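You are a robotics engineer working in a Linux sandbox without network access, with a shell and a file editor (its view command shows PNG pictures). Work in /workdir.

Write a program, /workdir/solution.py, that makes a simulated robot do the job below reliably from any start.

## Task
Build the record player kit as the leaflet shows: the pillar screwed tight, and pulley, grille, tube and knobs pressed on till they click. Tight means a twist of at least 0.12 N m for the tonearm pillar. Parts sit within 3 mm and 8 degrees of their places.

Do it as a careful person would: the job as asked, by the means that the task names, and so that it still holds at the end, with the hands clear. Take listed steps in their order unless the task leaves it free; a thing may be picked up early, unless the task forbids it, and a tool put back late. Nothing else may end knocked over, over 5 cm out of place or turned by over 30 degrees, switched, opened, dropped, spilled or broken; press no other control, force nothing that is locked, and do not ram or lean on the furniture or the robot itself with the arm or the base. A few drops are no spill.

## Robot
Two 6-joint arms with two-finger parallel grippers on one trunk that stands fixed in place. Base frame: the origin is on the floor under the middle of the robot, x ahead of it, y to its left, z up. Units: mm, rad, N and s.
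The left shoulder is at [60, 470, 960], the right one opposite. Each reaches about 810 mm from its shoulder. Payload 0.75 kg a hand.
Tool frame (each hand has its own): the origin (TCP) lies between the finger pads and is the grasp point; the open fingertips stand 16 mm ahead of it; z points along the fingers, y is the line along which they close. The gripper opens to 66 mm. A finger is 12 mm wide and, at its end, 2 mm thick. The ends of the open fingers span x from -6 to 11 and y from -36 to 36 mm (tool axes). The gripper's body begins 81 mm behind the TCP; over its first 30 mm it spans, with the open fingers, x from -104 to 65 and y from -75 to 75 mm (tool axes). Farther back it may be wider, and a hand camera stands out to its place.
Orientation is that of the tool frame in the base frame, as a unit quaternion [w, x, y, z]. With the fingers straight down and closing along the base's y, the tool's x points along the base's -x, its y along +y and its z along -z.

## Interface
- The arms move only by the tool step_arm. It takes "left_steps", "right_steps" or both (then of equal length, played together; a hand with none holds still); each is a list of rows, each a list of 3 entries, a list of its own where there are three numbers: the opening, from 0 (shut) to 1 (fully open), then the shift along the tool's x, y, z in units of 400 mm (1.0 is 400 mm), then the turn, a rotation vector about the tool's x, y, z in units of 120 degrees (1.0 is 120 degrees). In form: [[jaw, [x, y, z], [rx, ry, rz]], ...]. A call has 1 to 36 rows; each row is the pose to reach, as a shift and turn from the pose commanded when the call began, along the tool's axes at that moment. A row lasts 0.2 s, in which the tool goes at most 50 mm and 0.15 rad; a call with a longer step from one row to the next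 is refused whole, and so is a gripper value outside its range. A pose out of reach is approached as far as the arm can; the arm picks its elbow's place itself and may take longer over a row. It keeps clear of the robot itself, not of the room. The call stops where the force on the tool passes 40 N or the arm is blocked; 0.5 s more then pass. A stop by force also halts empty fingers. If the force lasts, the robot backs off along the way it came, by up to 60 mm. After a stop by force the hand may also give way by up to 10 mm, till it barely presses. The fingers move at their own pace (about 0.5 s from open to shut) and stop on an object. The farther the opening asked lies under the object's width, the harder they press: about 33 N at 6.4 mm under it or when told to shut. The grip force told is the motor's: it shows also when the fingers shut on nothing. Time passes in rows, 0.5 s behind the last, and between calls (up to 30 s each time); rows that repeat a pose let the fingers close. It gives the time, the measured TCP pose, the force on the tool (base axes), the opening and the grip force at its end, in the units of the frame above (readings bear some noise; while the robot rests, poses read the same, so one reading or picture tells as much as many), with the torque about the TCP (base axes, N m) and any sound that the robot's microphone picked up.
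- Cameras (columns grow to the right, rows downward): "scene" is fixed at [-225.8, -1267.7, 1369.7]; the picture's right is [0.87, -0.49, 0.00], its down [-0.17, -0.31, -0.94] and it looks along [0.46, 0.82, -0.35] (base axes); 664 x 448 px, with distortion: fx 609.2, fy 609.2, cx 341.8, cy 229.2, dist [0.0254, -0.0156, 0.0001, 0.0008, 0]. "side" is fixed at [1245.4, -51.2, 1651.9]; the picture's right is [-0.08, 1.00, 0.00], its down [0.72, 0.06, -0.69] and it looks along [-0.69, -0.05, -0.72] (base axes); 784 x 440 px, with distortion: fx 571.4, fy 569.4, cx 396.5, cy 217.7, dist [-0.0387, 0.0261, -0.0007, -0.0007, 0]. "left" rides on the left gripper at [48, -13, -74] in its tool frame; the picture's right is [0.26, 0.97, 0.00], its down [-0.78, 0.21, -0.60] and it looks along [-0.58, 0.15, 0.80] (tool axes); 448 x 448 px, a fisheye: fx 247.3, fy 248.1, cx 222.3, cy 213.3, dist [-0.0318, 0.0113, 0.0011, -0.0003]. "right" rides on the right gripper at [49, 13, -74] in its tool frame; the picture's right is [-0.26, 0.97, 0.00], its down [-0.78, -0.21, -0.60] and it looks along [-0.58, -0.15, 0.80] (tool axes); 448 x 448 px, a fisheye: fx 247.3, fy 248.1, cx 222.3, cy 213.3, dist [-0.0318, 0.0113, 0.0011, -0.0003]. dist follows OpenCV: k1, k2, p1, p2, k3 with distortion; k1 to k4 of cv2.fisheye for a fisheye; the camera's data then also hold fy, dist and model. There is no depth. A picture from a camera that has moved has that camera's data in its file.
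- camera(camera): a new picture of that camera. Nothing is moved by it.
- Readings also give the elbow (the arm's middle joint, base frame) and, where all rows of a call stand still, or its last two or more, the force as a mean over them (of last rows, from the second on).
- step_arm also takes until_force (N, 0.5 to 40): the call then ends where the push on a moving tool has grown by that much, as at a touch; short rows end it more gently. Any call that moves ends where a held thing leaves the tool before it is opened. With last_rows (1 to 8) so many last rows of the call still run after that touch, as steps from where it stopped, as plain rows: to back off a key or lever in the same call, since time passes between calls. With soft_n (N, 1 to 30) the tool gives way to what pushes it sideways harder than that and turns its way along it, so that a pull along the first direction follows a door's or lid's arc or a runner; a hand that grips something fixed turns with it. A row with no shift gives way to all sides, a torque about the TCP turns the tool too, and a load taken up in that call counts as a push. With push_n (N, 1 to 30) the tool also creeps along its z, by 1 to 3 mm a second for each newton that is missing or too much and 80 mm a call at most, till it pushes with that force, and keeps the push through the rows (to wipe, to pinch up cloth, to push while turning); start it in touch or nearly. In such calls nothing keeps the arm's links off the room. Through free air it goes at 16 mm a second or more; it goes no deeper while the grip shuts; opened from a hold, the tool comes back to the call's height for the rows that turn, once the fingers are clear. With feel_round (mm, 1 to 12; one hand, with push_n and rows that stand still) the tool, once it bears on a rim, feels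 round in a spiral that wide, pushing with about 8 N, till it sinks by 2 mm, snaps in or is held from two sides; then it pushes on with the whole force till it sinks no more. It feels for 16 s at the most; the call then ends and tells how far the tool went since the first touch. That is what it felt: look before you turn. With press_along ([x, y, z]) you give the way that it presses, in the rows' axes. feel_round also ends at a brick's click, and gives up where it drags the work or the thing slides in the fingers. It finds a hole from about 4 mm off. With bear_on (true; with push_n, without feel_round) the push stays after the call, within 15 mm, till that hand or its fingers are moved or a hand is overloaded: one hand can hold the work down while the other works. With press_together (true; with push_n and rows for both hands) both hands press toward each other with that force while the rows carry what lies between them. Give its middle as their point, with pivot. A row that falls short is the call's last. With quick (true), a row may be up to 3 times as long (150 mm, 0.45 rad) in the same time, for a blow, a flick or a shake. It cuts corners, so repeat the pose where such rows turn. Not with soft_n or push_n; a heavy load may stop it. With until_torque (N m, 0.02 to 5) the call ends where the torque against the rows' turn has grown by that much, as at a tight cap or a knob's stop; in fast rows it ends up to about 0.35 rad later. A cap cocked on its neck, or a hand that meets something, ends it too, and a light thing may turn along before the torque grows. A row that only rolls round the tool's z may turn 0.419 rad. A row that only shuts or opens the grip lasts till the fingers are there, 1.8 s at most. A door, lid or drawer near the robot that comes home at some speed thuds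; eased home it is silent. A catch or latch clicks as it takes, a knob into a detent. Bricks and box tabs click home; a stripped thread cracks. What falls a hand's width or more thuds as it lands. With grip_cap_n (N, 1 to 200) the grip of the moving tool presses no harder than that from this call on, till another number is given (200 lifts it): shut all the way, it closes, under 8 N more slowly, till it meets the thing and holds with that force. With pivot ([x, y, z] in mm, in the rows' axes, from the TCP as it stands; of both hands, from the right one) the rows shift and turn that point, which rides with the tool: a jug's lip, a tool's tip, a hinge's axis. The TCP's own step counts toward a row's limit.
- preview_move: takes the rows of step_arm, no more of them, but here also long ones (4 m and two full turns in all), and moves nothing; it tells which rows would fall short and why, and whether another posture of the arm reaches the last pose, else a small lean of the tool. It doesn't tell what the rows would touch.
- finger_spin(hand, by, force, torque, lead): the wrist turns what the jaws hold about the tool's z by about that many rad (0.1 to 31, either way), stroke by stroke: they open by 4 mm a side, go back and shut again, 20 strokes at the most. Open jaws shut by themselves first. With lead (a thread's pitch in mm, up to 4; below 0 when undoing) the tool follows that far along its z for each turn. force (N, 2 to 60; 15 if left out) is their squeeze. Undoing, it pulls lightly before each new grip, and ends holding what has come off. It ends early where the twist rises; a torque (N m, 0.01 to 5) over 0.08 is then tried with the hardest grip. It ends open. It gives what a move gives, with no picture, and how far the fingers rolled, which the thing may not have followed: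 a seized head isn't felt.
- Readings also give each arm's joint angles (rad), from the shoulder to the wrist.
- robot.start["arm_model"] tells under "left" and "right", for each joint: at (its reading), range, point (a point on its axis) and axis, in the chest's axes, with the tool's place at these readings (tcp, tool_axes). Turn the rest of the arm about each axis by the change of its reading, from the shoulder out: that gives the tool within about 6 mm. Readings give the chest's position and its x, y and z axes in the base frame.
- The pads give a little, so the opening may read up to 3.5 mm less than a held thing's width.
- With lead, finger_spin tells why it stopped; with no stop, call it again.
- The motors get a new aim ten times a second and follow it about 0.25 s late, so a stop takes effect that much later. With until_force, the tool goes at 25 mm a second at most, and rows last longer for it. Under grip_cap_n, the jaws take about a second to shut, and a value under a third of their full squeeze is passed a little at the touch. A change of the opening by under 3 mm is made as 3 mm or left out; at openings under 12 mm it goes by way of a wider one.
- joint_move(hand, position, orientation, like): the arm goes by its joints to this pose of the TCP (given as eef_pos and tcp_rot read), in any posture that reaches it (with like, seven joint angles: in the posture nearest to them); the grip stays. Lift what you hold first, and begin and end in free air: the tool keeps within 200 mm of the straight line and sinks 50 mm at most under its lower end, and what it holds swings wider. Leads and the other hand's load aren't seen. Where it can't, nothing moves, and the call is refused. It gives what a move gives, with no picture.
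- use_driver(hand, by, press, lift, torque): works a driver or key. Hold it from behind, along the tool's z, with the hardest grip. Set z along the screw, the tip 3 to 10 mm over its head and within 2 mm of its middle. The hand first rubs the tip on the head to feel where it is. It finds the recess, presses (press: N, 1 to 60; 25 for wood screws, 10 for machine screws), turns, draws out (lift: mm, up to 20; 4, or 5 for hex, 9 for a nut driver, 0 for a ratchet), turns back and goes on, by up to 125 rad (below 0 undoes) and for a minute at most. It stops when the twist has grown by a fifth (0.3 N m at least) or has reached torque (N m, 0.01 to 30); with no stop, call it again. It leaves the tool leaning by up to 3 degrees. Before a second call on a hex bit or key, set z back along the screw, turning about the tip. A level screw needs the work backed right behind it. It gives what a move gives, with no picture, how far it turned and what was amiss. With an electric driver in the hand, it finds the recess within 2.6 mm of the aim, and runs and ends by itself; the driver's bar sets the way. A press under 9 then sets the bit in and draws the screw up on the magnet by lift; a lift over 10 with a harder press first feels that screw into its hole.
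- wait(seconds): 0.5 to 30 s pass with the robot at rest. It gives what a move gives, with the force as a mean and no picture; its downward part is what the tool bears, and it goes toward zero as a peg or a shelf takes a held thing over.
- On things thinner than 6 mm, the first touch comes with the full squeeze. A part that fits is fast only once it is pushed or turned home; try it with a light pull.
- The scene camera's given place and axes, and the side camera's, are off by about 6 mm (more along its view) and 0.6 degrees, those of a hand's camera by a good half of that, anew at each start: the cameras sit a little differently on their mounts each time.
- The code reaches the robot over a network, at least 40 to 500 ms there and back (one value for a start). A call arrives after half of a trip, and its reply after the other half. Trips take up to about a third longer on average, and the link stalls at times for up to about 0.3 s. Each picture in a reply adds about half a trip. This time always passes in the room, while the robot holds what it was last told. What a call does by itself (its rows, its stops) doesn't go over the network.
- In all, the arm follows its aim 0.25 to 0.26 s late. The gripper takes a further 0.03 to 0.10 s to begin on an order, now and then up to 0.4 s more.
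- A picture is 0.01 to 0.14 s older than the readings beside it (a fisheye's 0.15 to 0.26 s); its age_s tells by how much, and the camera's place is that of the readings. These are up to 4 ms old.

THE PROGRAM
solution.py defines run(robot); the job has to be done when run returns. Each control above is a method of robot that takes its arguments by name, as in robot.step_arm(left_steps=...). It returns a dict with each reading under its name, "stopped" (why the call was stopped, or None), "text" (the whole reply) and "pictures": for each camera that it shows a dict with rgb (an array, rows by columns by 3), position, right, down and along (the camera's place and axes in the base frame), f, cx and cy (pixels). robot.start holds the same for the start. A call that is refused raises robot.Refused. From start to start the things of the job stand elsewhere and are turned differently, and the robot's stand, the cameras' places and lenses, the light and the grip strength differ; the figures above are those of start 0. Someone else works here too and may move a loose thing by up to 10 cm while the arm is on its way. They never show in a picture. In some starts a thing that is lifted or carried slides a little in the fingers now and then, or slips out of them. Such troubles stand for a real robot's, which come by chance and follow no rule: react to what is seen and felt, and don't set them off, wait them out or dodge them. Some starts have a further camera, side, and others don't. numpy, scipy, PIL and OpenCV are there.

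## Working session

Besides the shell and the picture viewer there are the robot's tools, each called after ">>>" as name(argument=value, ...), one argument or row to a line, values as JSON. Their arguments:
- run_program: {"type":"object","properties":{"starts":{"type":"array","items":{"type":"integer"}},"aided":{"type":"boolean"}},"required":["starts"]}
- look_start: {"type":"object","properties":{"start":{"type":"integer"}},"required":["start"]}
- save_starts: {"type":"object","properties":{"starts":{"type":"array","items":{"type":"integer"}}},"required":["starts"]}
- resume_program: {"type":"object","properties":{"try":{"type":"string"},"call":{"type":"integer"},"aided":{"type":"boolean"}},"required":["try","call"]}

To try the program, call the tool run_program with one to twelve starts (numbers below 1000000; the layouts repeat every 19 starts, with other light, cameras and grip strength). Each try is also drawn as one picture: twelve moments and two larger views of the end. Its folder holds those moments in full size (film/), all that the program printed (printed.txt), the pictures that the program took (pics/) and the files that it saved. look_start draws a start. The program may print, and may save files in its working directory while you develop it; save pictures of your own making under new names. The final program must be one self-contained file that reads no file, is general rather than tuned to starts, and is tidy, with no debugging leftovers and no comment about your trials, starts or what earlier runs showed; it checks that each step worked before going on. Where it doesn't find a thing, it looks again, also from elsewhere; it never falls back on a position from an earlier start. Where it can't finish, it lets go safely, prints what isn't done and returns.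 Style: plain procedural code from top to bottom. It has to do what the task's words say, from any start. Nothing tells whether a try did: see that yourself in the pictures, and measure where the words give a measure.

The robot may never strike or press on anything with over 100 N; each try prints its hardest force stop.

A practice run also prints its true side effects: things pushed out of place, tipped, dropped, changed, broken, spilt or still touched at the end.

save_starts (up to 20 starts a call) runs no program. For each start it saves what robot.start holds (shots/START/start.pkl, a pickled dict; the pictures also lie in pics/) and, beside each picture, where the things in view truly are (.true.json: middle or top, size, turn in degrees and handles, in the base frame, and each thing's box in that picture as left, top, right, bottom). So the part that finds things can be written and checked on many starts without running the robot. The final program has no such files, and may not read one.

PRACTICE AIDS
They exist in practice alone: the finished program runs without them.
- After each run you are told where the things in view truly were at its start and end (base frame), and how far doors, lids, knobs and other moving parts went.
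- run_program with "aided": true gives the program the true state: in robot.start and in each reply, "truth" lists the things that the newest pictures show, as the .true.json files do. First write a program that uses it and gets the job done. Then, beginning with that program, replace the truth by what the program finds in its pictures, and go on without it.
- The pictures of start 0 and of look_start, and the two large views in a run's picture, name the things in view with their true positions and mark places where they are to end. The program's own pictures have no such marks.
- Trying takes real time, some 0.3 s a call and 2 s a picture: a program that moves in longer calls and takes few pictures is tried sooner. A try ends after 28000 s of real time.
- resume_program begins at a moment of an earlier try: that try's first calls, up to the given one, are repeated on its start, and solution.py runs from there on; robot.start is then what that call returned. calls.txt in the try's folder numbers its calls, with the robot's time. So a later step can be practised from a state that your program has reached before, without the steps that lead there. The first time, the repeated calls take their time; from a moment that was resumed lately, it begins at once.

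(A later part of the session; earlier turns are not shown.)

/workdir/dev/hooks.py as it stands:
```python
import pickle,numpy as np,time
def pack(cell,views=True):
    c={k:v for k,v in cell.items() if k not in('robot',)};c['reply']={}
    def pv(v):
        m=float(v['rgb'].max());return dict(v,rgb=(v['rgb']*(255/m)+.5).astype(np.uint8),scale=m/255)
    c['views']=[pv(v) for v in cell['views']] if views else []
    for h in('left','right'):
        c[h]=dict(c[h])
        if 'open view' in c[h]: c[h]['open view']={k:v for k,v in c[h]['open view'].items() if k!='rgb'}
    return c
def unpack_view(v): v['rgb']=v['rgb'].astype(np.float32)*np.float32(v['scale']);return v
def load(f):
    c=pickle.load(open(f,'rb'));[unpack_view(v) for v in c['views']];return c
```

```bash
cd /workdir; ls runs dev v | head -150
```

```text
dev:
__pycache__
an1.py
an2.py
cal.pkl
cam.py
cell0.pkl
cell1.pkl
cell10.pkl
cell11.pkl
cell12.pkl
cell13.pkl
cell14.pkl
cell15.pkl
cell16.pkl
cell17.pkl
cell18.pkl
cell2.pkl
cell3.pkl
cell4.pkl
cell5.pkl
cell6.pkl
cell7.pkl
cell8.pkl
cell9.pkl
dv.py
found0.pkl
found1.pkl
found10.pkl
found11.pkl
found12.pkl
found13.pkl
found14.pkl
found15.pkl
found16.pkl
found17.pkl
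found18.pkl
found2.pkl
found20.pkl
found21.pkl
found22.pkl
found23.pkl
found24.pkl
found25.pkl
found26.pkl
found28.pkl
found29.pkl
found3.pkl
found4.pkl
found5.pkl
found6.pkl
found7.pkl
found8.pkl
found9.pkl
geo.py
geo2.py
geo3.py
gs.py
hooks.py
inst.pkl
inst.py
kin.py
pl.py
pl2.py
pl3.py
pl4.py
show.py
show2.py
sight.pkl
sol.py
t1.py
t10.py
t11.py
t2.py
t3.py
t4.py
t5.py
t6.py
t7.py
t8.py
t9.py
tail_collect.py
tail_survey.py
views0.pkl
views12.pkl
views14.pkl
views4.pkl
x.py
y.py

runs:
002_start0
003_start0
003_start11
003_start3
004_start0
004_start12
004_start14
004_start4
005_start12
006_start20
006_start21
006_start22
006_start23
006_start24
006_start25
006_start26
006_start27
006_start28
006_start29
007_start0
007_start8
008_start1
008_start10
008_start11
008_start2
008_start3
008_start4
008_start5
008_start6
008_start7
008_start9
009_start12
009_start13
009_start14
009_start15
009_start16
009_start17
009_start18

v:
a.png
b.png
c.png
d0.png
d12.png
d2.png
d20.png
d24.png
d6.png
p1.png
p2.png
p3.png
sstart0.png
sstart1.png
sstart2.png
sstart7.png
sstart8.png
```

```bash
cd /workdir && cat src/20_shapes.py src/30_vision.py
```

```text
# ---------------------------------------------------------------- shapes

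SKY, PAPER, GREY, METAL, STEEL, DARK, CREAM, RED, ORANGE, BRASS, YELLOW, BLUE, GLASS = range(13)
LOOKS = np.array([    # by finish: hue and its spread (degrees), ranges of saturation and brightness, credit for white glare
    [208, 15, 0.05, 0.3, 0.58, 2.0, 0.85],
    [0, 45, -0.01, 0.3, 0.2, 2.0, 1.0],
    [0, 0, -0.03, 0.03, 0.2, 0.65, 0.6],
    [170, 40, -0.06, 0.12, 0.2, 2.0, 1.0],
    [250, 30, -0.05, 0.2, 0.0, 0.42, 0.8],
    [230, 30, -0.03, 0.15, 0.0, 0.37, 0.15],
    [42, 12, 0.04, 0.38, 0.28, 2.0, 0.8],
    [3, 8, 0.33, 1.0, 0.22, 2.0, 0.3],
    [25, 6, 0.4, 1.0, 0.3, 2.0, 0.3],
    [44, 9, 0.45, 1.0, 0.2, 2.0, 0.4],
    [54, 10, 0.3, 1.0, 0.45, 2.0, 0.4],
    [221, 8, 0.38, 1.0, 0.22, 2.0, 0.3]], np.float32)
SOLID = np.dtype([("frame", float, (4, 4)), ("half", float, 3), ("corner", float), ("finish", int)])
EDGE = np.dtype([("point", float, 3), ("along", float, 3), ("out", float, 3), ("face", float, 3),
                 ("other face", float, 3), ("sharp", bool), ("finish", int), ("bevel", float)])
SKIN = np.dtype([("point", float, 3), ("out", float, 3), ("finish", int)])
HERE, NO_SOLIDS = np.eye(4), np.zeros(0, SOLID)


def spaced(low, high, step):
    count = int(np.ceil((high - low) / step - 1e-6))
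    return low + (high - low) * (np.arange(count) + 0.5) / max(count, 1)


def level(angle):
    return np.stack([np.cos(angle), np.sin(angle), 0 * angle], -1)


def records(kind, frame, points, *fields):
    """A table of edge or skin samples, with its points and directions taken out of their frame."""
    table = np.zeros(len(points), kind)
    table["point"] = transform(frame, points)
    for name, field in zip(kind.names[1:], fields):
        table[name] = field @ frame[:3, :3].T if kind[name].shape else field
    return table


def outline(half_x, half_y, corner, step):
    """Points and outward normals round a rectangle with rounded corners."""
    core = np.array([half_x - corner, half_y - corner, 0])
    normals = [level(spaced(0, 2 * np.pi, min(step / corner, 0.7)))] if corner else []
    points = [np.sign(normal) * core + corner * normal for normal in normals]
    for normal in np.round(level(np.arange(4) * np.pi / 2)):
        along = np.abs(np.cross(UP, normal))
        points.append(normal * (core + corner) + np.outer(spaced(-core @ along, core @ along, step), along))
        normals.append(np.tile(normal, (len(points[-1]), 1)))
    return np.vstack(points), np.vstack(normals)


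def block(finish, half_x, half_y, low, high, frame=HERE, corner=0.0, bevel=0.8):
    """A solid with samples of its edges and of its skin."""
    step = max(2.5, (half_x + half_y) / 40)
    core = np.array([half_x - corner, half_y - corner, 0])
    solid = np.array([(frame @ shift(0, 0, (low + high) / 2), (half_x, half_y, (high - low) / 2), corner, finish)], SOLID)
    rim, out = outline(half_x, half_y, corner, step)
    edges, skin = [], []
    for z, cap in ((low, -UP), (high, UP)):
        edges.append(records(EDGE, frame, rim + z * UP, np.cross(UP, out), out + cap, out, cap, True, finish, bevel))
        skin += [records(SKIN, frame, rim[::skip] * share + z * UP, cap, finish) for skip, share in ((2, 0.85), (3, 0.6))]
    facet = np.pi / (32 if corner else 4)
    angles = spaced(0, 2 * np.pi, 2 * facet)
    for z in spaced(low, high, step):
        points = np.sign(level(angles)) * core + corner * level(angles) + z * UP
        edges.append(records(EDGE, frame, points, UP, level(angles), level(angles - facet), level(angles + facet),
                             not corner, finish, 0 if corner else bevel))
    skin += [records(SKIN, frame, rim[::2] + z * UP, out[::2], finish) for z in spaced(low, high, 2 * step)]
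    shown = slice(0 if finish == GLASS else None)
    return {"solids": solid, "edges": np.concatenate(edges)[shown], "skin": np.concatenate(skin)[shown],
            "hull": np.vstack([table["point"][::2] for table in edges[:2] + skin[4:]])}


def rod(finish, radius, low, high, frame=HERE, bevel=0.8):
    return block(finish, radius, radius, low, high, frame, radius, bevel)


def mark(finish, half_x, half_y, corner, frame, side=1):
    """The border of a patch on a face, or with side -1 of a hole in it."""
    rim, out = outline(half_x, half_y, corner, max(2.5, (half_x + half_y) / 40))
    return {"edges": records(EDGE, frame, rim, np.cross(UP, out), side * out, UP, -UP, True, finish)}


def bore(finish, radius, x, y, z, frame=HERE):
    return mark(finish, radius, radius, radius, frame @ shift(x, y, z), -1)


def patch(finish, half_x, half_y, corner, frame):
    return {**mark(finish, half_x, half_y, corner, frame), "skin": block(finish, half_x, half_y, 0, 0, frame)["skin"]}


def plain(piece):
    """The piece as an obstacle only."""
    return {"solids": piece["solids"], "hull": piece["hull"]}


def gaps(solids, points):
    """The signed distance from each solid to each point."""
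    return gaps_within(solids, transform(inverse(solids["frame"]), points))


def gaps_within(solids, local):
    beyond = np.abs(local) - solids["half"][:, None]
    corner = solids["corner"][:, None]
    x, y, z = beyond[..., 0] + corner, beyond[..., 1] + corner, beyond[..., 2]
    flat = np.hypot(np.maximum(x, 0), np.maximum(y, 0)) + np.minimum(np.maximum(x, y), 0) - corner
    return np.hypot(np.maximum(flat, 0), np.maximum(z, 0)) + np.minimum(np.maximum(flat, z), 0)


def join(*pieces):
    """One shape from pieces, without the samples that lie on or in another piece."""
    shape = {key: np.concatenate([piece[key] for piece in pieces if key in piece]) for key in ("solids", "hull")}
    for key in ("edges", "skin"):
        table = np.concatenate([piece[key] for piece in pieces if key in piece])
        shape[key] = table[(gaps(opaque(shape["solids"]), table["point"]) < 0.05).sum(0) < 2]
    return shape


def moved(shape, pose):
    tables = {key: records(shape[key].dtype, pose, *[shape[key][field] for field in shape[key].dtype.names]) for key in ("edges", "skin")}
    return {"solids": placed(shape["solids"], pose), "hull": transform(pose, shape["hull"]), **tables}


def opaque(solids):
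    return solids[solids["finish"] != GLASS]


def placed(solids, pose):
    solids = solids.copy()
    solids["frame"] = pose @ solids["frame"]
    return solids


# ---------------------------------------------------------------- pictures

TABLE_COLOUR = np.array([0.502, 0.57, 0.545], np.float32)
FIELD = np.stack(np.meshgrid(np.arange(200, 800, 4.0), np.arange(-600, 680, 4.0), [TABLE + 14], indexing="ij"), -1)[:, :, 0]


def lens(view, local):
    """The pixels of points that are given in the camera's frame."""
    radial = length(local[..., :2]) + 1e-9
    angle = np.arctan2(radial, local[..., 2])
    scale = angle * np.polyval(view["bend"], angle ** 2) / radial
    return (local[..., :2] * scale[..., None] * view["focal"] + view["centre"]).astype(np.float32)


def project(view, points, pose=HERE):
    return lens(view, transform(inverse(view["pose"]) @ pose, points))


def sample(image, pixels, mode=cv2.INTER_LINEAR):
    if not pixels.size:
        return np.zeros(pixels.shape[:-1] + image.shape[2:], image.dtype)
    values = cv2.remap(image, pixels.reshape(len(pixels), -1, 2).astype(np.float32), None, mode)
    return values.reshape(pixels.shape[:-1] + image.shape[2:])


def make_view(arm, picture):
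    """A hand camera's picture with its pose, the pixels that the hand leaves free, and colours balanced on the table."""
    tool = make_pose((camera_pose(picture) @ inverse(arm["given_mount"]))[:3, :3], arm["read"][:3, 3])
    view = {"hand": arm["hand"], "joints": solve_joints(inverse(arm["shoulder"]) @ tool), "width": arm["width"],
            "focal": np.array([picture["f"], picture["fy"]]), "centre": np.array([picture["cx"], picture["cy"]]),
            "bend": np.r_[picture["dist"][::-1], 1.0]}
    place_view(arm, view)
    rgb = picture["rgb"].astype(np.float32)
    pixels = project(view, FIELD[::3, ::3])
    gains = TABLE_COLOUR / (sample(cv2.blur(rgb, (5, 5)), pixels)[sample(view["free"], pixels) > 0] + 1)
    if "tint" not in arm:
        greenness = np.minimum(gains[:, 0], gains[:, 2]) / gains[:, 1]
        arm["tint"] = np.median((gains / gains[:, 1:2])[greenness > np.median(greenness)], 0)
    table = np.abs(gains / gains[:, 1:2] - arm["tint"]).max(1) < 0.04
    if table.sum() > 50:
        arm["gain"] = np.percentile(gains[table, 1], 40)
    view["rgb"] = (rgb + 2 * np.maximum(rgb - 240, 0)) * np.float32(arm["tint"] * arm["gain"])
    return view


def place_view(arm, view):
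    """Give a view the pose and the finger mask that follow from its arm's calibration."""
    view["tool"] = tool_at(arm, view["joints"])
    view["pose"] = view["tool"] @ arm["mount"]
    free = np.zeros((448, 448), np.uint8)
    cv2.circle(free, tuple(int(v) for v in view["centre"]), 247, 1, -1)
    free[385:] = 0
    for finger in project(view, finger_sections(np.linspace(15.5, -75, 13), view["width"]), view["tool"]):
        for ends in zip(finger, finger[1:]):
            cv2.fillConvexPoly(free, cv2.convexHull(np.vstack(ends).round().astype(np.int32)), 0)
    view["free"] = cv2.erode(free, np.ones((5, 5)), borderValue=0)


def likeness(colours, finish, glare=1.0):
    """How well colours suit a finish, from 0 to 1."""
    if not colours.size:
        return np.zeros(colours.shape[:-1])
    hsv = cv2.cvtColor(np.maximum(colours, 0).reshape(1, -1, 3), cv2.COLOR_RGB2HSV).reshape(colours.shape)
    hue, saturation, value = np.moveaxis(hsv, -1, 0)
    saturation = saturation * np.minimum(value / 0.3, 1)
    own_hue, spread, pale, vivid, dim, bright, credit = np.moveaxis(LOOKS[finish], -1, 0)
    toward, aside = saturation * np.cos(np.radians(hue - own_hue)), saturation * np.sin(np.radians(hue - own_hue))
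    misses = ((np.abs(aside) - 0.025) / (0.03 + np.radians(spread) * np.abs(toward)) - 0.5,
              np.maximum((pale - toward) / (0.04 + 0.4 * np.abs(pale)), (toward - vivid) / (0.04 + 0.4 * vivid)),
              np.maximum(dim - value, value - bright) / 0.1)
    white = np.clip((colours.min(-1) - 0.56) / 0.06, 0, 1)
    return np.maximum(np.prod([np.clip(1 - miss, 0, 1) for miss in misses], 0), glare * credit * white)


def hidden(solids, eye, points):
    """Which points lie behind one of the solids."""
    frames = inverse(solids["frame"])
    start = transform(frames, points + 1.5 * unit(eye - points))
    ray = transform(frames, np.atleast_2d(eye)) - start + 1e-9
    half = solids["half"][:, None] - 0.25
    enter = np.maximum(((-np.sign(ray) * half - start) / ray).max(-1), 0)
    leave = np.minimum(((np.sign(ray) * half - start) / ray).min(-1), 1)
    nearest = np.clip(-dot(start[..., :2], ray[..., :2]) / dot(ray[..., :2], ray[..., :2]), enter, leave)
    return ((enter < leave) & (gaps_within(solids, start + nearest[..., None] * ray) < -0.2)).any(0)


def facing(table, eye):
    """Which samples of a shape face the eye (one or an array of eyes), and which lie on its silhouette."""
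    sight = eye[..., None, :] - table["point"]
    if table.dtype == SKIN:
        front = dot(unit(sight), table["out"]) > 0.3
        return front, front
    one, other = dot(sight, table["face"]) > 0, dot(sight, table["other face"]) > 0
    return (one != other) | (one & other & table["sharp"]), one != other


def in_sight(view, shape, kind, pose, blockers):
    """The edge or skin samples that a view shows, whether they lie on the silhouette, and their pixels."""
    eye = transform(inverse(pose), view["pose"][:3, 3])
    front, contour = facing(shape[kind], eye)
    table, contour = shape[kind][front], contour[front]
    pixels = project(view, table["point"], pose)
    seen = sample(view["free"], pixels, cv2.INTER_NEAREST) > 0
    solids = opaque(np.concatenate([shape["solids"], placed(blockers, inverse(pose))]))
    seen[seen] = ~hidden(solids, eye, table["point"][seen])
    return table[seen], contour[seen], pixels[seen], eye


# ---------------------------------------------------------------- fitting shapes to pictures

def edge_clues(view, shape, pose, blockers, reach):
    """For each edge sample in sight: how a twist of the shape moves it across itself (pixels), its worth,
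    and the offsets and strengths of the picture's edges within reach of it."""
    edges, contour, pixels, eye = in_sight(view, shape, "edges", pose, blockers)
    across = unit(np.cross(edges["point"] - eye, edges["along"]))
    across *= np.sign(dot(across, edges["out"]))[:, None]
    along = unit(project(view, edges["point"] + 0.3 * edges["along"], pose) - pixels)
    normal = along[:, ::-1] * [1, -1]
    gain = dot(project(view, edges["point"] + 0.3 * across, pose) - pixels, normal) / 0.3
    normal *= np.sign(gain)[:, None]
    steps = np.arange(-reach - 2.5, reach + 2.6, 0.5)
    lines = pixels[:, None] + steps[:, None] * normal[:, None]
    one, other = (sample(view["rgb"], lines + side * along[:, None], cv2.INTER_CUBIC) for side in (-0.75, 0.75))
    colours = (one + other) / 2
    light = np.where((edges["finish"] == METAL)[:, None, None], colours, colours ** 2)
    slope = length(light[:, 5:-3] - light[:, 3:-5] + light[:, 6:-2] - light[:, 2:-6])
    contrast = np.maximum(length(colours[:, 7:-1] - colours[:, 1:-7]) - length(one - other)[:, 4:-4], 0)
    contrast /= 0.05 + 0.15 * colours[:, 4:-4].max(-1)
    like = likeness(colours, edges["finish"][:, None])
    inside = like[:, :-8]
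    suits = np.where(contour[:, None], 0.2 + 0.35 * inside + 0.45 * np.clip(inside - like[:, 8:], 0, 1), 0.6)
    free = sample(view["free"], lines, cv2.INTER_NEAREST)[:, 4:-4]
    before, peak, after = slope[:, :-2], slope[:, 1:-1], slope[:, 2:]
    strength = (peak >= before) * (peak > after) * (suits * free * contrast ** 2 / (1 + contrast ** 2))[:, 1:-1]
    offsets = steps[5:-5] + 0.25 * np.clip((after - before) / np.maximum(2 * peak - before - after, 1e-6), -1, 1)
    jut = dot(across, edges["out"])
    offsets += (np.abs(gain) * edges["bevel"] * np.where(contour, jut - 1, 0.3 * jut))[:, None]
    moves = np.c_[np.cross(edges["point"], across), across] * np.abs(gain)[:, None]
    return moves, np.where(contour, 1.0, 0.4), offsets, strength


def stiffness(turns, shifts):
    """The information in a pose that is known to so many rad and mm."""
    return np.diag(np.r_[np.ones(3) * turns, np.ones(3) * shifts] ** -2.0)


def refine(views, shape, pose, trust, blockers=NO_SOLIDS, reaches=(5, 3, 2, 1.5)):
    """Draw a shape onto the edges in the views. Gives its pose and the information that they hold on it."""
    start, information = pose, np.zeros((6, 6))
    for reach in reaches:
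        moves, worth, offsets, strength = map(np.concatenate, zip(*[edge_clues(view, shape, pose, blockers, reach) for view in views]))
        rows, twist, strayed = np.arange(len(moves)), np.zeros(6), to_twist(inverse(start) @ pose)
        for spread in reach * np.array([0.7, 0.6, 0.5, 0.4, 0.35]):
            pull = strength / (1 + ((offsets - (moves @ twist)[:, None]) / spread) ** 2) ** 1.5
            best = pull.argmax(1)
            weighted = moves.T * (worth * pull[rows, best] / spread ** 2)
            information = weighted @ moves
            twist = np.linalg.solve(information + trust, weighted @ offsets[rows, best] - trust @ strayed)
        pose = pose @ from_twist(twist)
    return pose, information


def agreement(views, shape, pose, blockers=NO_SOLIDS):
    """How well the views bear out a shape at a pose by its edges and colours, from 0 to 1."""
    found, sought, alike, tried = 0.0, 5.0, 0.0, 1.0
    for view in views:
        _, worth, offsets, strength = edge_clues(view, shape, pose, blockers, 2)
        found += worth @ (strength * np.exp(-0.5 * offsets ** 2)).max(1)
        sought += worth.sum()
        skin, _, pixels, _ = in_sight(view, shape, "skin", pose, blockers)
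        alike += likeness(sample(view["rgb"], pixels), skin["finish"]).sum()
        tried += len(skin)
    return found / sought * alike / tried


def floor_maps(view, centre, count, grain, finishes):
    """A view laid onto a level grid: its edges in eight directions and its likeness to some finishes.
    Each map is zero where the view tells nothing."""
    steps = np.arange(-2 * count, 2 * count + 1) * grain / 2
    pixels = project(view, centre + np.stack(np.broadcast_arrays(steps[:, None], steps, 0), -1))
    colours = cv2.GaussianBlur(sample(view["rgb"], pixels), (3, 3), 0.6)
    by_x, by_y = np.gradient(colours, axis=(0, 1))
    cosine, sine = dot(by_x, by_x) - dot(by_y, by_y), 2 * dot(by_x, by_y)
    size = np.hypot(cosine, sine) + 0.04 ** 2
    maps = [cv2.dilate(np.maximum(cosine * c + sine * s, 0) ** 2 / size ** 2, np.ones((3, 3)))[::2, ::2] - 0.25
            for c, s, _ in level(np.arange(8) * np.pi / 4).tolist()]
    maps += [likeness(colours[::2, ::2], finish) - 0.6 for finish in finishes]
    return np.array(maps, np.float32) * sample(view["free"], pixels[::2, ::2], cv2.INTER_NEAREST)


def search(views, shape, poses, span, grain, count):
    """Slide a shape in each of these poses over the views, up to span sideways. Gives the best few poses."""
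    centre = transform(poses, shape["hull"].mean(0)).mean(0)
    slide = int(span / grain)
    extent = slide + int(1.6 * length(shape["hull"] - shape["hull"].mean(0)).max() / grain) + 4
    finishes = np.unique(shape["skin"]["finish"])
    scores = np.zeros((len(poses), 2 * slide + 1, 2 * slide + 1))
    for view in views:
        maps = floor_maps(view, centre, extent, grain, finishes)
        windows = np.lib.stride_tricks.sliding_window_view(maps, scores.shape[1:], (1, 2))
        eye = view["pose"][:3, 3]
        eyes = transform(inverse(poses), eye)
        for table in (shape["edges"], shape["skin"]):
            which, index = np.nonzero(facing(table, eyes)[1])
            seen = ~hidden(opaque(shape["solids"]), eyes[which], table["point"][index])
            which, shown = which[seen], table[index[seen]]
            rays = dot(poses[which, :3, :3], shown["point"][:, None]) + poses[which, :3, 3] - eye
            spots = (eye - centre + rays * (centre[2] - eye[2]) / rays[:, 2:])[:, :2]
            cells = np.clip(np.round(spots / grain).astype(int) + extent - slide, 0, 2 * (extent - slide))
            if table.dtype == EDGE:
                across = np.cross(rays, dot(poses[which, :3, :3], shown["along"][:, None]))
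                layers = np.round(heading(across) * 8 / np.pi).astype(int) % 8
            else:
                layers = 8 + np.searchsorted(finishes, shown["finish"])
            for rows in np.split(np.arange(len(which)), np.flatnonzero(np.diff(which)) + 1):
                scores[which[rows[:1]]] += windows[layers[rows], cells[rows, 0], cells[rows, 1]].sum(0) / (len(rows) + 1)
    scores = scores.reshape(len(poses), -1)
    x, y = np.array(np.divmod(scores.argmax(1), 2 * slide + 1)) - slide
    best = []
    for pose in (shift(x * grain, y * grain, 0) @ poses)[np.argsort(-scores.max(1))]:
        if len(best) < count and all(np.sum(pose[:3, :3] * other[:3, :3]) < 2.75 for other in best):
            best.append(pose)
    return best
```

```bash
cd /workdir && cat src/40_calibration.py src/45_finding.py dev/dv.py dev/t3.py dev/t5.py
```

```text
# ---------------------------------------------------------------- calibration

ARM_DOUBT = np.r_[0.02, 0.02, 0.03, 0.05, 0.05, 0.05, 0.006, 0.006, 3, 3, 5, 0.006, 0.006, 0.006, 4, 4, 4]


def set_errors(arm, errors):
    """Take on joint offsets and errors in the poses of the arm's base and of its camera."""
    arm["errors"], arm["offsets"] = errors, errors[:6]
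    arm["base"] = arm["shoulder"] @ from_twist(np.insert(errors[6:11], 2, 0.0))
    arm["mount"] = arm["given_mount"] @ from_twist(errors[11:])


def on_table(x, y, yaw):
    """The pose of the plinth as it stands on the table."""
    return shift(x, y, TABLE + PLINTH_HEIGHT) @ turn("z", yaw)


def plinth_guesses(cell, view):
    """Where a view may show the plinth, the most likely first."""
    shape, plinth = SHAPES["plinth"], cell["poses"].get("plinth")
    if plinth is None:
        yield from search([view], shape, on_table(510, 40, spaced(0, 2 * np.pi, 0.08)), 220, 8, 3)
    else:
        yield plinth
        yield from search([view], shape, plinth @ turn("z", np.arange(-0.45, 0.46, 0.045)), 130, 6, 1)


def sight_plinth(cell, view):
    """Where a view's camera sees the plinth and how surely, or None if it doesn't see it clearly."""
    shape, best, sighting = SHAPES["plinth"], 0.35, None
    for guess in plinth_guesses(cell, view):
        pose, information = refine([view], shape, guess, stiffness(0.05, 20), reaches=(12, 8, 5, 3, 2, 1.5))
        doubt = np.linalg.inv(information + stiffness(1, 1000)) + np.linalg.inv(stiffness(0.002, 0.4))
        score = agreement([view], shape, pose)
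        if score > best and np.trace(doubt[3:, 3:]) < 4.0:
            best, sighting = score, {"hand": view["hand"], "joints": view["joints"], "seen": inverse(view["pose"]) @ pose,
                                     "weight": np.linalg.cholesky(np.linalg.inv(doubt)).T}
        if best > 0.55:
            break
    return sighting


def plinth_misses(cell, errors, stands):
    """How far each sighting of the plinth, and each hand's fingertips, lie from where they should be."""
    for hand, own in zip(HANDS, np.split(errors, 2)):
        set_errors(cell[hand], own)
    base, offsets, mount = (np.array([cell[one["hand"]][key] for one in cell["sightings"]]) for key in ("base", "offsets", "mount"))
    joints, seen, weight = (np.array([one[key] for one in cell["sightings"]]) for key in ("joints", "seen", "weight"))
    miss = inverse(base @ arm_frames(joints + offsets)[-1] @ mount @ seen) @ on_table(*stands.T)
    tips = [np.r_[0, 0, 0, (cell[hand]["mount"] @ cell[hand]["fingertips"])[:3, 3] / 0.25]
            for hand in HANDS if "fingertips" in cell[hand]]
    return np.vstack([dot(weight, to_twist(miss)[:, None]), *tips])


def solve_calibration(cell):
    """Find the errors of both arms that bring the sightings of the plinth together. The plinth may have been
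    moved between any two of them; a move that comes out small is taken for none."""
    count, plinth = len(cell["sightings"]), cell["poses"]["plinth"]
    errors, doubt = np.r_[cell["left"]["errors"], cell["right"]["errors"]], np.r_[ARM_DOUBT, ARM_DOUBT]
    moves, leeway = np.zeros((count, 3)), np.full(count, 8.0)
    moves[0] = *plinth[:2, 3], heading(plinth[:3, 0])
    for tolerance in (1e3, 30, 10, 4, 2, 2, 2, 2):
        stands = moves.cumsum(0)
        misses = plinth_misses(cell, errors, stands)
        by_error = [plinth_misses(cell, errors + nudge, stands) - misses for nudge in np.eye(len(errors)) * 1e-6]
        by_stand = [plinth_misses(cell, errors, stands + nudge) - misses for nudge in np.eye(3) * 1e-6]
        slopes = np.array(by_error + [slope * later[:, None] for later in np.tri(len(misses), count).T for slope in by_stand]) * 1e6
        weights = 1 / np.sqrt(1 + np.mean(misses ** 2, 1, keepdims=True) / tolerance ** 2)
        slopes, trust = (slopes * weights).reshape(len(slopes), -1), np.r_[doubt, np.outer(np.r_[1e6, leeway[1:]], [1, 1, 0.003]).ravel()] ** -2
        step = np.linalg.solve(slopes @ slopes.T + np.diag(trust), slopes @ (misses * weights).ravel() + trust * np.r_[errors, moves.ravel()])
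        errors, moves = errors - step[:len(errors)], moves - step[len(errors):].reshape(-1, 3)
        leeway = 0.01 + length(moves * [1, 1, 200]) ** 2 / 12
    plinth_misses(cell, errors, moves.cumsum(0))
    cell["poses"]["plinth"] = on_table(*moves.sum(0))
    for view in cell["views"]:
        place_view(cell[view["hand"]], view)
    return moves


def learn_from(cell, view):
    """Add what a view shows of the plinth to the calibration. Tells whether it shows it."""
    sighting = sight_plinth(cell, view)
    if sighting:
        cell["poses"].setdefault("plinth", view["pose"] @ sighting["seen"])
        cell["sightings"].append(sighting)
        solve_calibration(cell)
    return bool(sighting)


# ---------------------------------------------------------------- finding things

SURE = 0.5                                # a score at which a search needs to go no further
LIKELY = 0.15                             # a score below which a part counts as not seen
PERCH = {"platter": 14, "tonearm": 8}     # how high these parts lie on their holders


def shape_of(name):
    return SHAPES[name.rstrip(" 12")]


def obstacles(cell, without=()):
    """The solids of all things whose poses are known."""
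    return np.concatenate([NO_SOLIDS] + [placed(shape_of(name)["solids"], pose)
                                         for name, pose in cell["poses"].items() if name not in without])


def near(solids, place, distance):
    return solids[gaps(solids, place[None])[:, 0] < distance]


def middle(name, pose):
    hull = shape_of(name)["hull"]
    return transform(pose, (hull.min(0) + hull.max(0)) / 2)


def radius_of(name):
    return length(shape_of(name)["hull"] - middle(name, HERE)).max()


def set_down(name, poses, place, floor):
    """These poses of a part, shifted so that it lies on a floor at a place."""
    lowest = transform(poses, shape_of(name)["hull"])[..., 2].min(-1)
    return make_pose(None, np.c_[(place - middle(name, poses))[:, :2], floor - lowest]) @ poses


def flipped(name, pose):
    """The pose of a part that is turned end for end about the middle of its body."""
    body = shape_of(name)["solids"]["frame"][0]
    return pose @ body @ FLIP @ inverse(body)


def floor_at(cell, place):
    """The height of the table, tray or plinth at a place."""
    return max([TABLE] + [pose[2, 3] for name, pose in cell["poses"].items() if name in ("left tray", "right tray", "plinth")
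                          and np.all(np.abs(transform(inverse(pose), place))[:2] < SHAPES[name]["solids"]["half"][0, :2])])


def best_views(views, place, radius, count):
    """The views that show a place best, from different sides."""
    ring = place + radius * level(np.arange(8) * np.pi / 4)
    sights = np.array([view["pose"][:3, 3] for view in views]) - place
    worth = np.array([sample(view["free"], project(view, np.vstack([ring, place]))).mean() ** 3 for view in views])
    worth *= np.minimum(unit(sights)[:, 2], 0.8) ** 2 / length(sights)
    chosen = []
    while len(chosen) < count and worth.max() > 0.0004:
        chosen.append(worth.argmax())
        worth *= np.minimum(length(unit(sights) - unit(sights[chosen[-1]])) / 0.5, 1)
    return [views[index] for index in chosen]


def resting_poses(name, place, floor, tilts):
    """The ways in which a part may lie at a place with these tilts."""
    step = min(0.3, 7 / radius_of(name))
    poses = []
    for tilt, spin in itertools.product(tilts, KIT[name]["spins"]):
        share = max(np.sin(tilt), 0.01) if KIT[name]["round"] else 1.0
        poses.append(turn("z", spaced(0, 2 * np.pi, step / share)) @ turn("y", tilt) @ turn("z", spin))
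    return set_down(name, np.concatenate(poses), place, floor)


def gliding(name, pose, tilt, height):
    """The information in a pose that is free to glide and swivel, and known so well in tilt and height."""
    lever = np.eye(6)
    lever[3:, :3] = np.cross(middle(name, HERE), np.eye(3))
    lever = np.kron(np.eye(2), pose[:3, :3]) @ lever
    return lever.T @ stiffness([tilt, tilt, 0.3], [8, 8, height]) @ lever


def likely_places(cell, name, views):
    """Where the views show the part's main finish and some edges, off the things that are known, and how strongly."""
    body = shape_of(name)["solids"][0]
    finish = body["finish"]
    known = [transform(pose, shape_of(other)["hull"][::2]) for other, pose in cell["poses"].items()
             if other != name and other in (*KIT, "leaflet")]
    alike, busy, total = np.zeros((3,) + FIELD.shape[:2], np.float32)
    for view in views:
        unknown = view["free"].copy()
        for hull in known:
            if transform(inverse(view["pose"]), hull)[:, 2].min() > 0:
                cv2.fillConvexPoly(unknown, cv2.convexHull(project(view, hull).astype(np.int32)), 0)
        pixels, sight = project(view, FIELD), view["pose"][:3, 3] - FIELD
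        weight = sample(cv2.erode(unknown, np.ones((5, 5))), pixels) * (150 * sight[..., 2] / dot(sight, sight)) ** 3
        contrast = cv2.morphologyEx(view["rgb"], cv2.MORPH_GRADIENT, np.ones((5, 5)))
        alike += weight * likeness(sample(view["rgb"], pixels), finish, 1 if finish in (METAL, CREAM) else 0)
        busy += weight * np.clip(sample(contrast, pixels).max(-1) / 0.15 - 0.4, 0, 1)
        total += weight
    heat = np.prod([cv2.GaussianBlur(layer / (total + 0.05), (0, 0), max(1.8, body["half"].max() / 10)) for layer in (alike, busy)], 0)
    others = obstacles(cell, (name, "left tray", "right tray", "plinth"))
    while heat.max() > 0.02:
        place = FIELD.reshape(-1, 3)[heat.argmax()]
        taken = len(near(others, place, 2)) > 0
        if not taken:
            yield place, heat.max()
        heat[length(FIELD - place) < (10 if taken else max(26, body["half"].max()))] = 0


def judge(cell, name, views, pose):
    """How well the views bear out a part at a pose where it must neither float nor run into other things."""
    shape, centre = shape_of(name), middle(name, pose)
    others, body = near(obstacles(cell, (name,)), centre, 150), shape["solids"][:1]
    core = transform(pose, 0.75 * shape["hull"][gaps(body, shape["hull"])[0] < 0.1] + 0.25 * body["frame"][0, :3, 3])
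    depths = np.maximum(-gaps(others, core).min(0, initial=9), TABLE - 2 - core[:, 2])
    floating = transform(pose, shape["hull"])[:, 2].min() - floor_at(cell, centre) - PERCH.get(name, 0)
    natural = abs(floating) < 2 and np.abs(np.arccos(np.clip(pose[2, 2], -1, 1)) - KIT[name]["tilts"]).min() < 0.06
    return (agreement(views, shape, pose, others) * np.clip(1 - 4 * np.mean(depths > 0), 0, 1)
            * np.interp(floating, [-12, -7, 14, 28], [0, 1, 1, 0]) * (1 if natural else 0.85))


def find_at(cell, name, views, place):
    """The best pose of a part near a place, with its score. It may rest on the floor or lean on something."""
    shape, radius, kit = shape_of(name), radius_of(name), KIT[name]
    views = best_views(views, place, radius, 4)
    if not views:
        return 0.0, None
    others, floor = near(obstacles(cell, (name,)), place, radius + 80), floor_at(cell, place) + PERCH.get(name, 0)
    reach = (20, 2) if radius < 30 else (30, 2) if radius < 50 else (110, 3)
    guesses = search(views[:3], shape, resting_poses(name, place, floor, kit["tilts"]), *reach, 3)
    poses = [refine(views, shape, guess, gliding(name, guess, 0.005, 0.1), others, (6, 4, 2, 1.5))[0] for guess in guesses]
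    leaning = np.radians([22, 50, 76, 104, 130][:3 if kit["reversible"] else 5] if kit["round"] else [8])
    guesses = [search(views[:3], shape, resting_poses(name, place, floor + rise, tilts), *reach, 1)[0]
               for rise, tilts in ((1, leaning), (11, kit["tilts"]))]
    guesses.append(max(poses, key=lambda pose: judge(cell, name, views, pose)))
    poses = guesses[-1:] + [refine(views, shape, guess, stiffness(0.3, 8), others, (6, 4, 3, 2, 1.5))[0] for guess in guesses]
    poses += [flipped(name, pose) for pose in poses if kit["round"]]
    return max(((judge(cell, name, views, pose), pose) for pose in poses if pose[2, 2] > -0.1 or not kit["reversible"]),
               key=lambda found: found[0])


def find(cell, name, views):
    """The best pose of a part anywhere in the views, with its score."""
    best, enough = (0.0, None), 0.0
    for place, heat in itertools.islice(likely_places(cell, name, views), 10):
        if best[0] > SURE or heat < enough:
            break
        found = find_at(cell, name, views, place)
        if found[0] > best[0]:
            best, enough = found, 1.8 * found[0] * heat
    return best


def find_furniture(cell, name, views, place):
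    """The pose of a tray or of the leaflet, which stands level somewhere round a place."""
    shape = SHAPES[name]
    poses = shift(*place) @ turn("z", np.arange(-0.4, 0.41, 0.04))
    guess = search(best_views(views, np.array(place), 120, 6), shape, poses, 180, 6, 1)[0]
    return refine(views, shape, guess, stiffness([1e-4, 1e-4, 0.1], [10, 10, 0.01]), obstacles(cell, (name,)), (8, 5, 3, 2))[0]


def find_parts(cell, names, views):
    for name in SEARCH_ORDER:
        if name in names:
            cell["poses"].pop(name, None)
            score, pose = find(cell, name, views)
            if score > LIKELY:
                cell["poses"][name] = pose
import sys,pickle,time,glob
sys.path.insert(0,'/workdir/dev')
from sol import *
import sol
from cam import grid
np.set_printoptions(precision=2,suppress=True,linewidth=200)
def bgr(v): return np.clip(v['rgb'][...,::-1]*300,0,255).astype(np.uint8)
def draw(v,items,scale=1.5,mask=True):
    im=bgr(v)
    if mask: im[cv2.morphologyEx(v['free'],cv2.MORPH_GRADIENT,np.ones((2,2)))>0]=(255,0,255)
    im=cv2.resize(im,None,fx=scale,fy=scale,interpolation=cv2.INTER_CUBIC)
    for shape,pose in items:
        e,c,px,_=in_sight(v,shape,'edges',pose,NO_SOLIDS)
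        for p,k in zip((px+.5)*scale-.5,c): cv2.circle(im,(int(p[0]*8),int(p[1]*8)),6,(0,0,255) if k else (0,200,0),-1,cv2.LINE_AA,3)
    return im
def crop(v,shape,pose,n=240,text='',half=None,dots=True):
    H=transform(pose,shape['hull']);P=(H.max(0)+H.min(0))/2;half=half or length(H-P).max()+6
    eye=v['pose'][:3,3];z=unit(P-eye);x=unit(np.cross(v['pose'][:3,1],z));y=np.cross(z,x)
    b,a=(np.mgrid[0:n,0:n]-(n-1)/2)*2*half/n
    m=project(v,P+a[...,None]*x+b[...,None]*y);im=cv2.remap(bgr(v),m,None,cv2.INTER_CUBIC)
    if dots:
        e,c,px,_=in_sight(v,shape,'edges',pose,NO_SOLIDS);q=transform(pose,e['point'])-eye
        uv=np.c_[q@x,q@y]/(q@z)[:,None]*length(P-eye)*n/2/half+(n-1)/2
        for p,k in zip(uv,c): cv2.circle(im,(int(p[0]*8),int(p[1]*8)),7,(255,0,255) if k else (0,200,0),-1,cv2.LINE_AA,3)
    cv2.putText(im,text,(2,11),0,.4,(0,0,0),3);cv2.putText(im,text,(2,11),0,.4,(255,255,255),1)
    return im
from dv import *
import hooks
ORDER=SEARCH_ORDER
TN={'speaker':'small speaker','tonearm':'tonearm','motor':'small motor','tube':'amplifier tube'}
def truth_of(T,n):
    r=[t for t in T if (t['name']==TN[n] if n in TN else n.split()[0] in t['name'])];return r[-1] if r and 'knob' not in n else None
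if __name__=='__main__':
  ims=[]
  for s in map(int,sys.argv[1:]):
    cell=hooks.load(f'/workdir/dev/cell{s}.pkl');V=cell['views'];o=[];t0=time.time()
    tp=truth_of(cell['truth'],'plinth');W=shift(*tp['centre'][:2],780)@turn('z',np.radians(tp['yaw']))@inverse(cell['poses']['plinth'])
    sc={};f0=sol.find
    def f(cell,n,V):
        r=f0(cell,n,V);sc[n]=r;return r
    y=cell['poses']['plinth'][1,3]
    for n,pl in(('left tray',(550,y+310,746)),('right tray',(550,y-310,746)),('leaflet',(730,y,740))):
        if n not in cell['poses']: cell['poses'][n]=find_furniture(cell,n,V,pl)
    sol.find=f;find_parts(cell,KIT,V);sol.find=f0
    for n in('left tray','right tray','leaflet'):
        p=cell['poses'][n];o.append('%d,%d,%d'%(*(W@p)[:2,3],np.degrees(heading(p[:3,0]))))
    for n in ORDER:
        c,p=sc[n];tr=truth_of(cell['truth'],n)
        if p is None: o.append(n+' NONE');ims.append(np.zeros((110,110,3),np.uint8));continue
        m=middle(n,p);e=length(transform(W,m)-tr['centre']) if tr else 0;tilt=np.degrees(np.arccos(np.clip(p[2,2],-1,1)))
        bad=tr and (e>14 or (n!='counterweight' and abs(tilt-tr['tilt'])>8 and not (KIT[n]['reversible'] and abs(180-tilt-tr['tilt'])<8)))
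        o.append('%02d'%(c*100)+('!%s e%.0f t%.0f/%d'%(n,e,tilt,tr['tilt']) if bad else ''))
        ims.append(crop(best_views(V,m,20,1)[0],shape_of(n),p,110,'%.2f'%c))
    print(s,'%.0fs'%(time.time()-t0),' '.join(o));pickle.dump(cell['poses'],open(f'/workdir/dev/found{s}.pkl','wb'))
  grid(ims,len(ORDER),f'/workdir/v/d{sys.argv[1]}.png')
from dv import *
import hooks
from t3 import truth_of
ims=[];C={}
for a in sys.argv[1:]:
    s,n=a.split(':')[:2];cell=C.get(s) or hooks.load(f'cell{s}.pkl');C={s:cell};P=pickle.load(open(f'found{s}.pkl','rb'))
    p=P.get(n)
    if a.endswith(':t') or p is None:
        tp=truth_of(cell['truth'],'plinth');W=shift(*tp['centre'][:2],780)@turn('z',np.radians(tp['yaw']))@inverse(cell['poses']['plinth'])
        cell['poses']=P;sc,p=find_at(cell,n,cell['views'],transform(inverse(W),np.array(truth_of(cell['truth'],n)['centre'])));print(a,sc)
    V=best_views(cell['views'],middle(n,p),radius_of(n),4)
    for v in V: ims.append(crop(v,shape_of(n),p,200,'%.2f'%agreement([v],shape_of(n),p)))
grid(ims,8,'/workdir/v/a.png')
```

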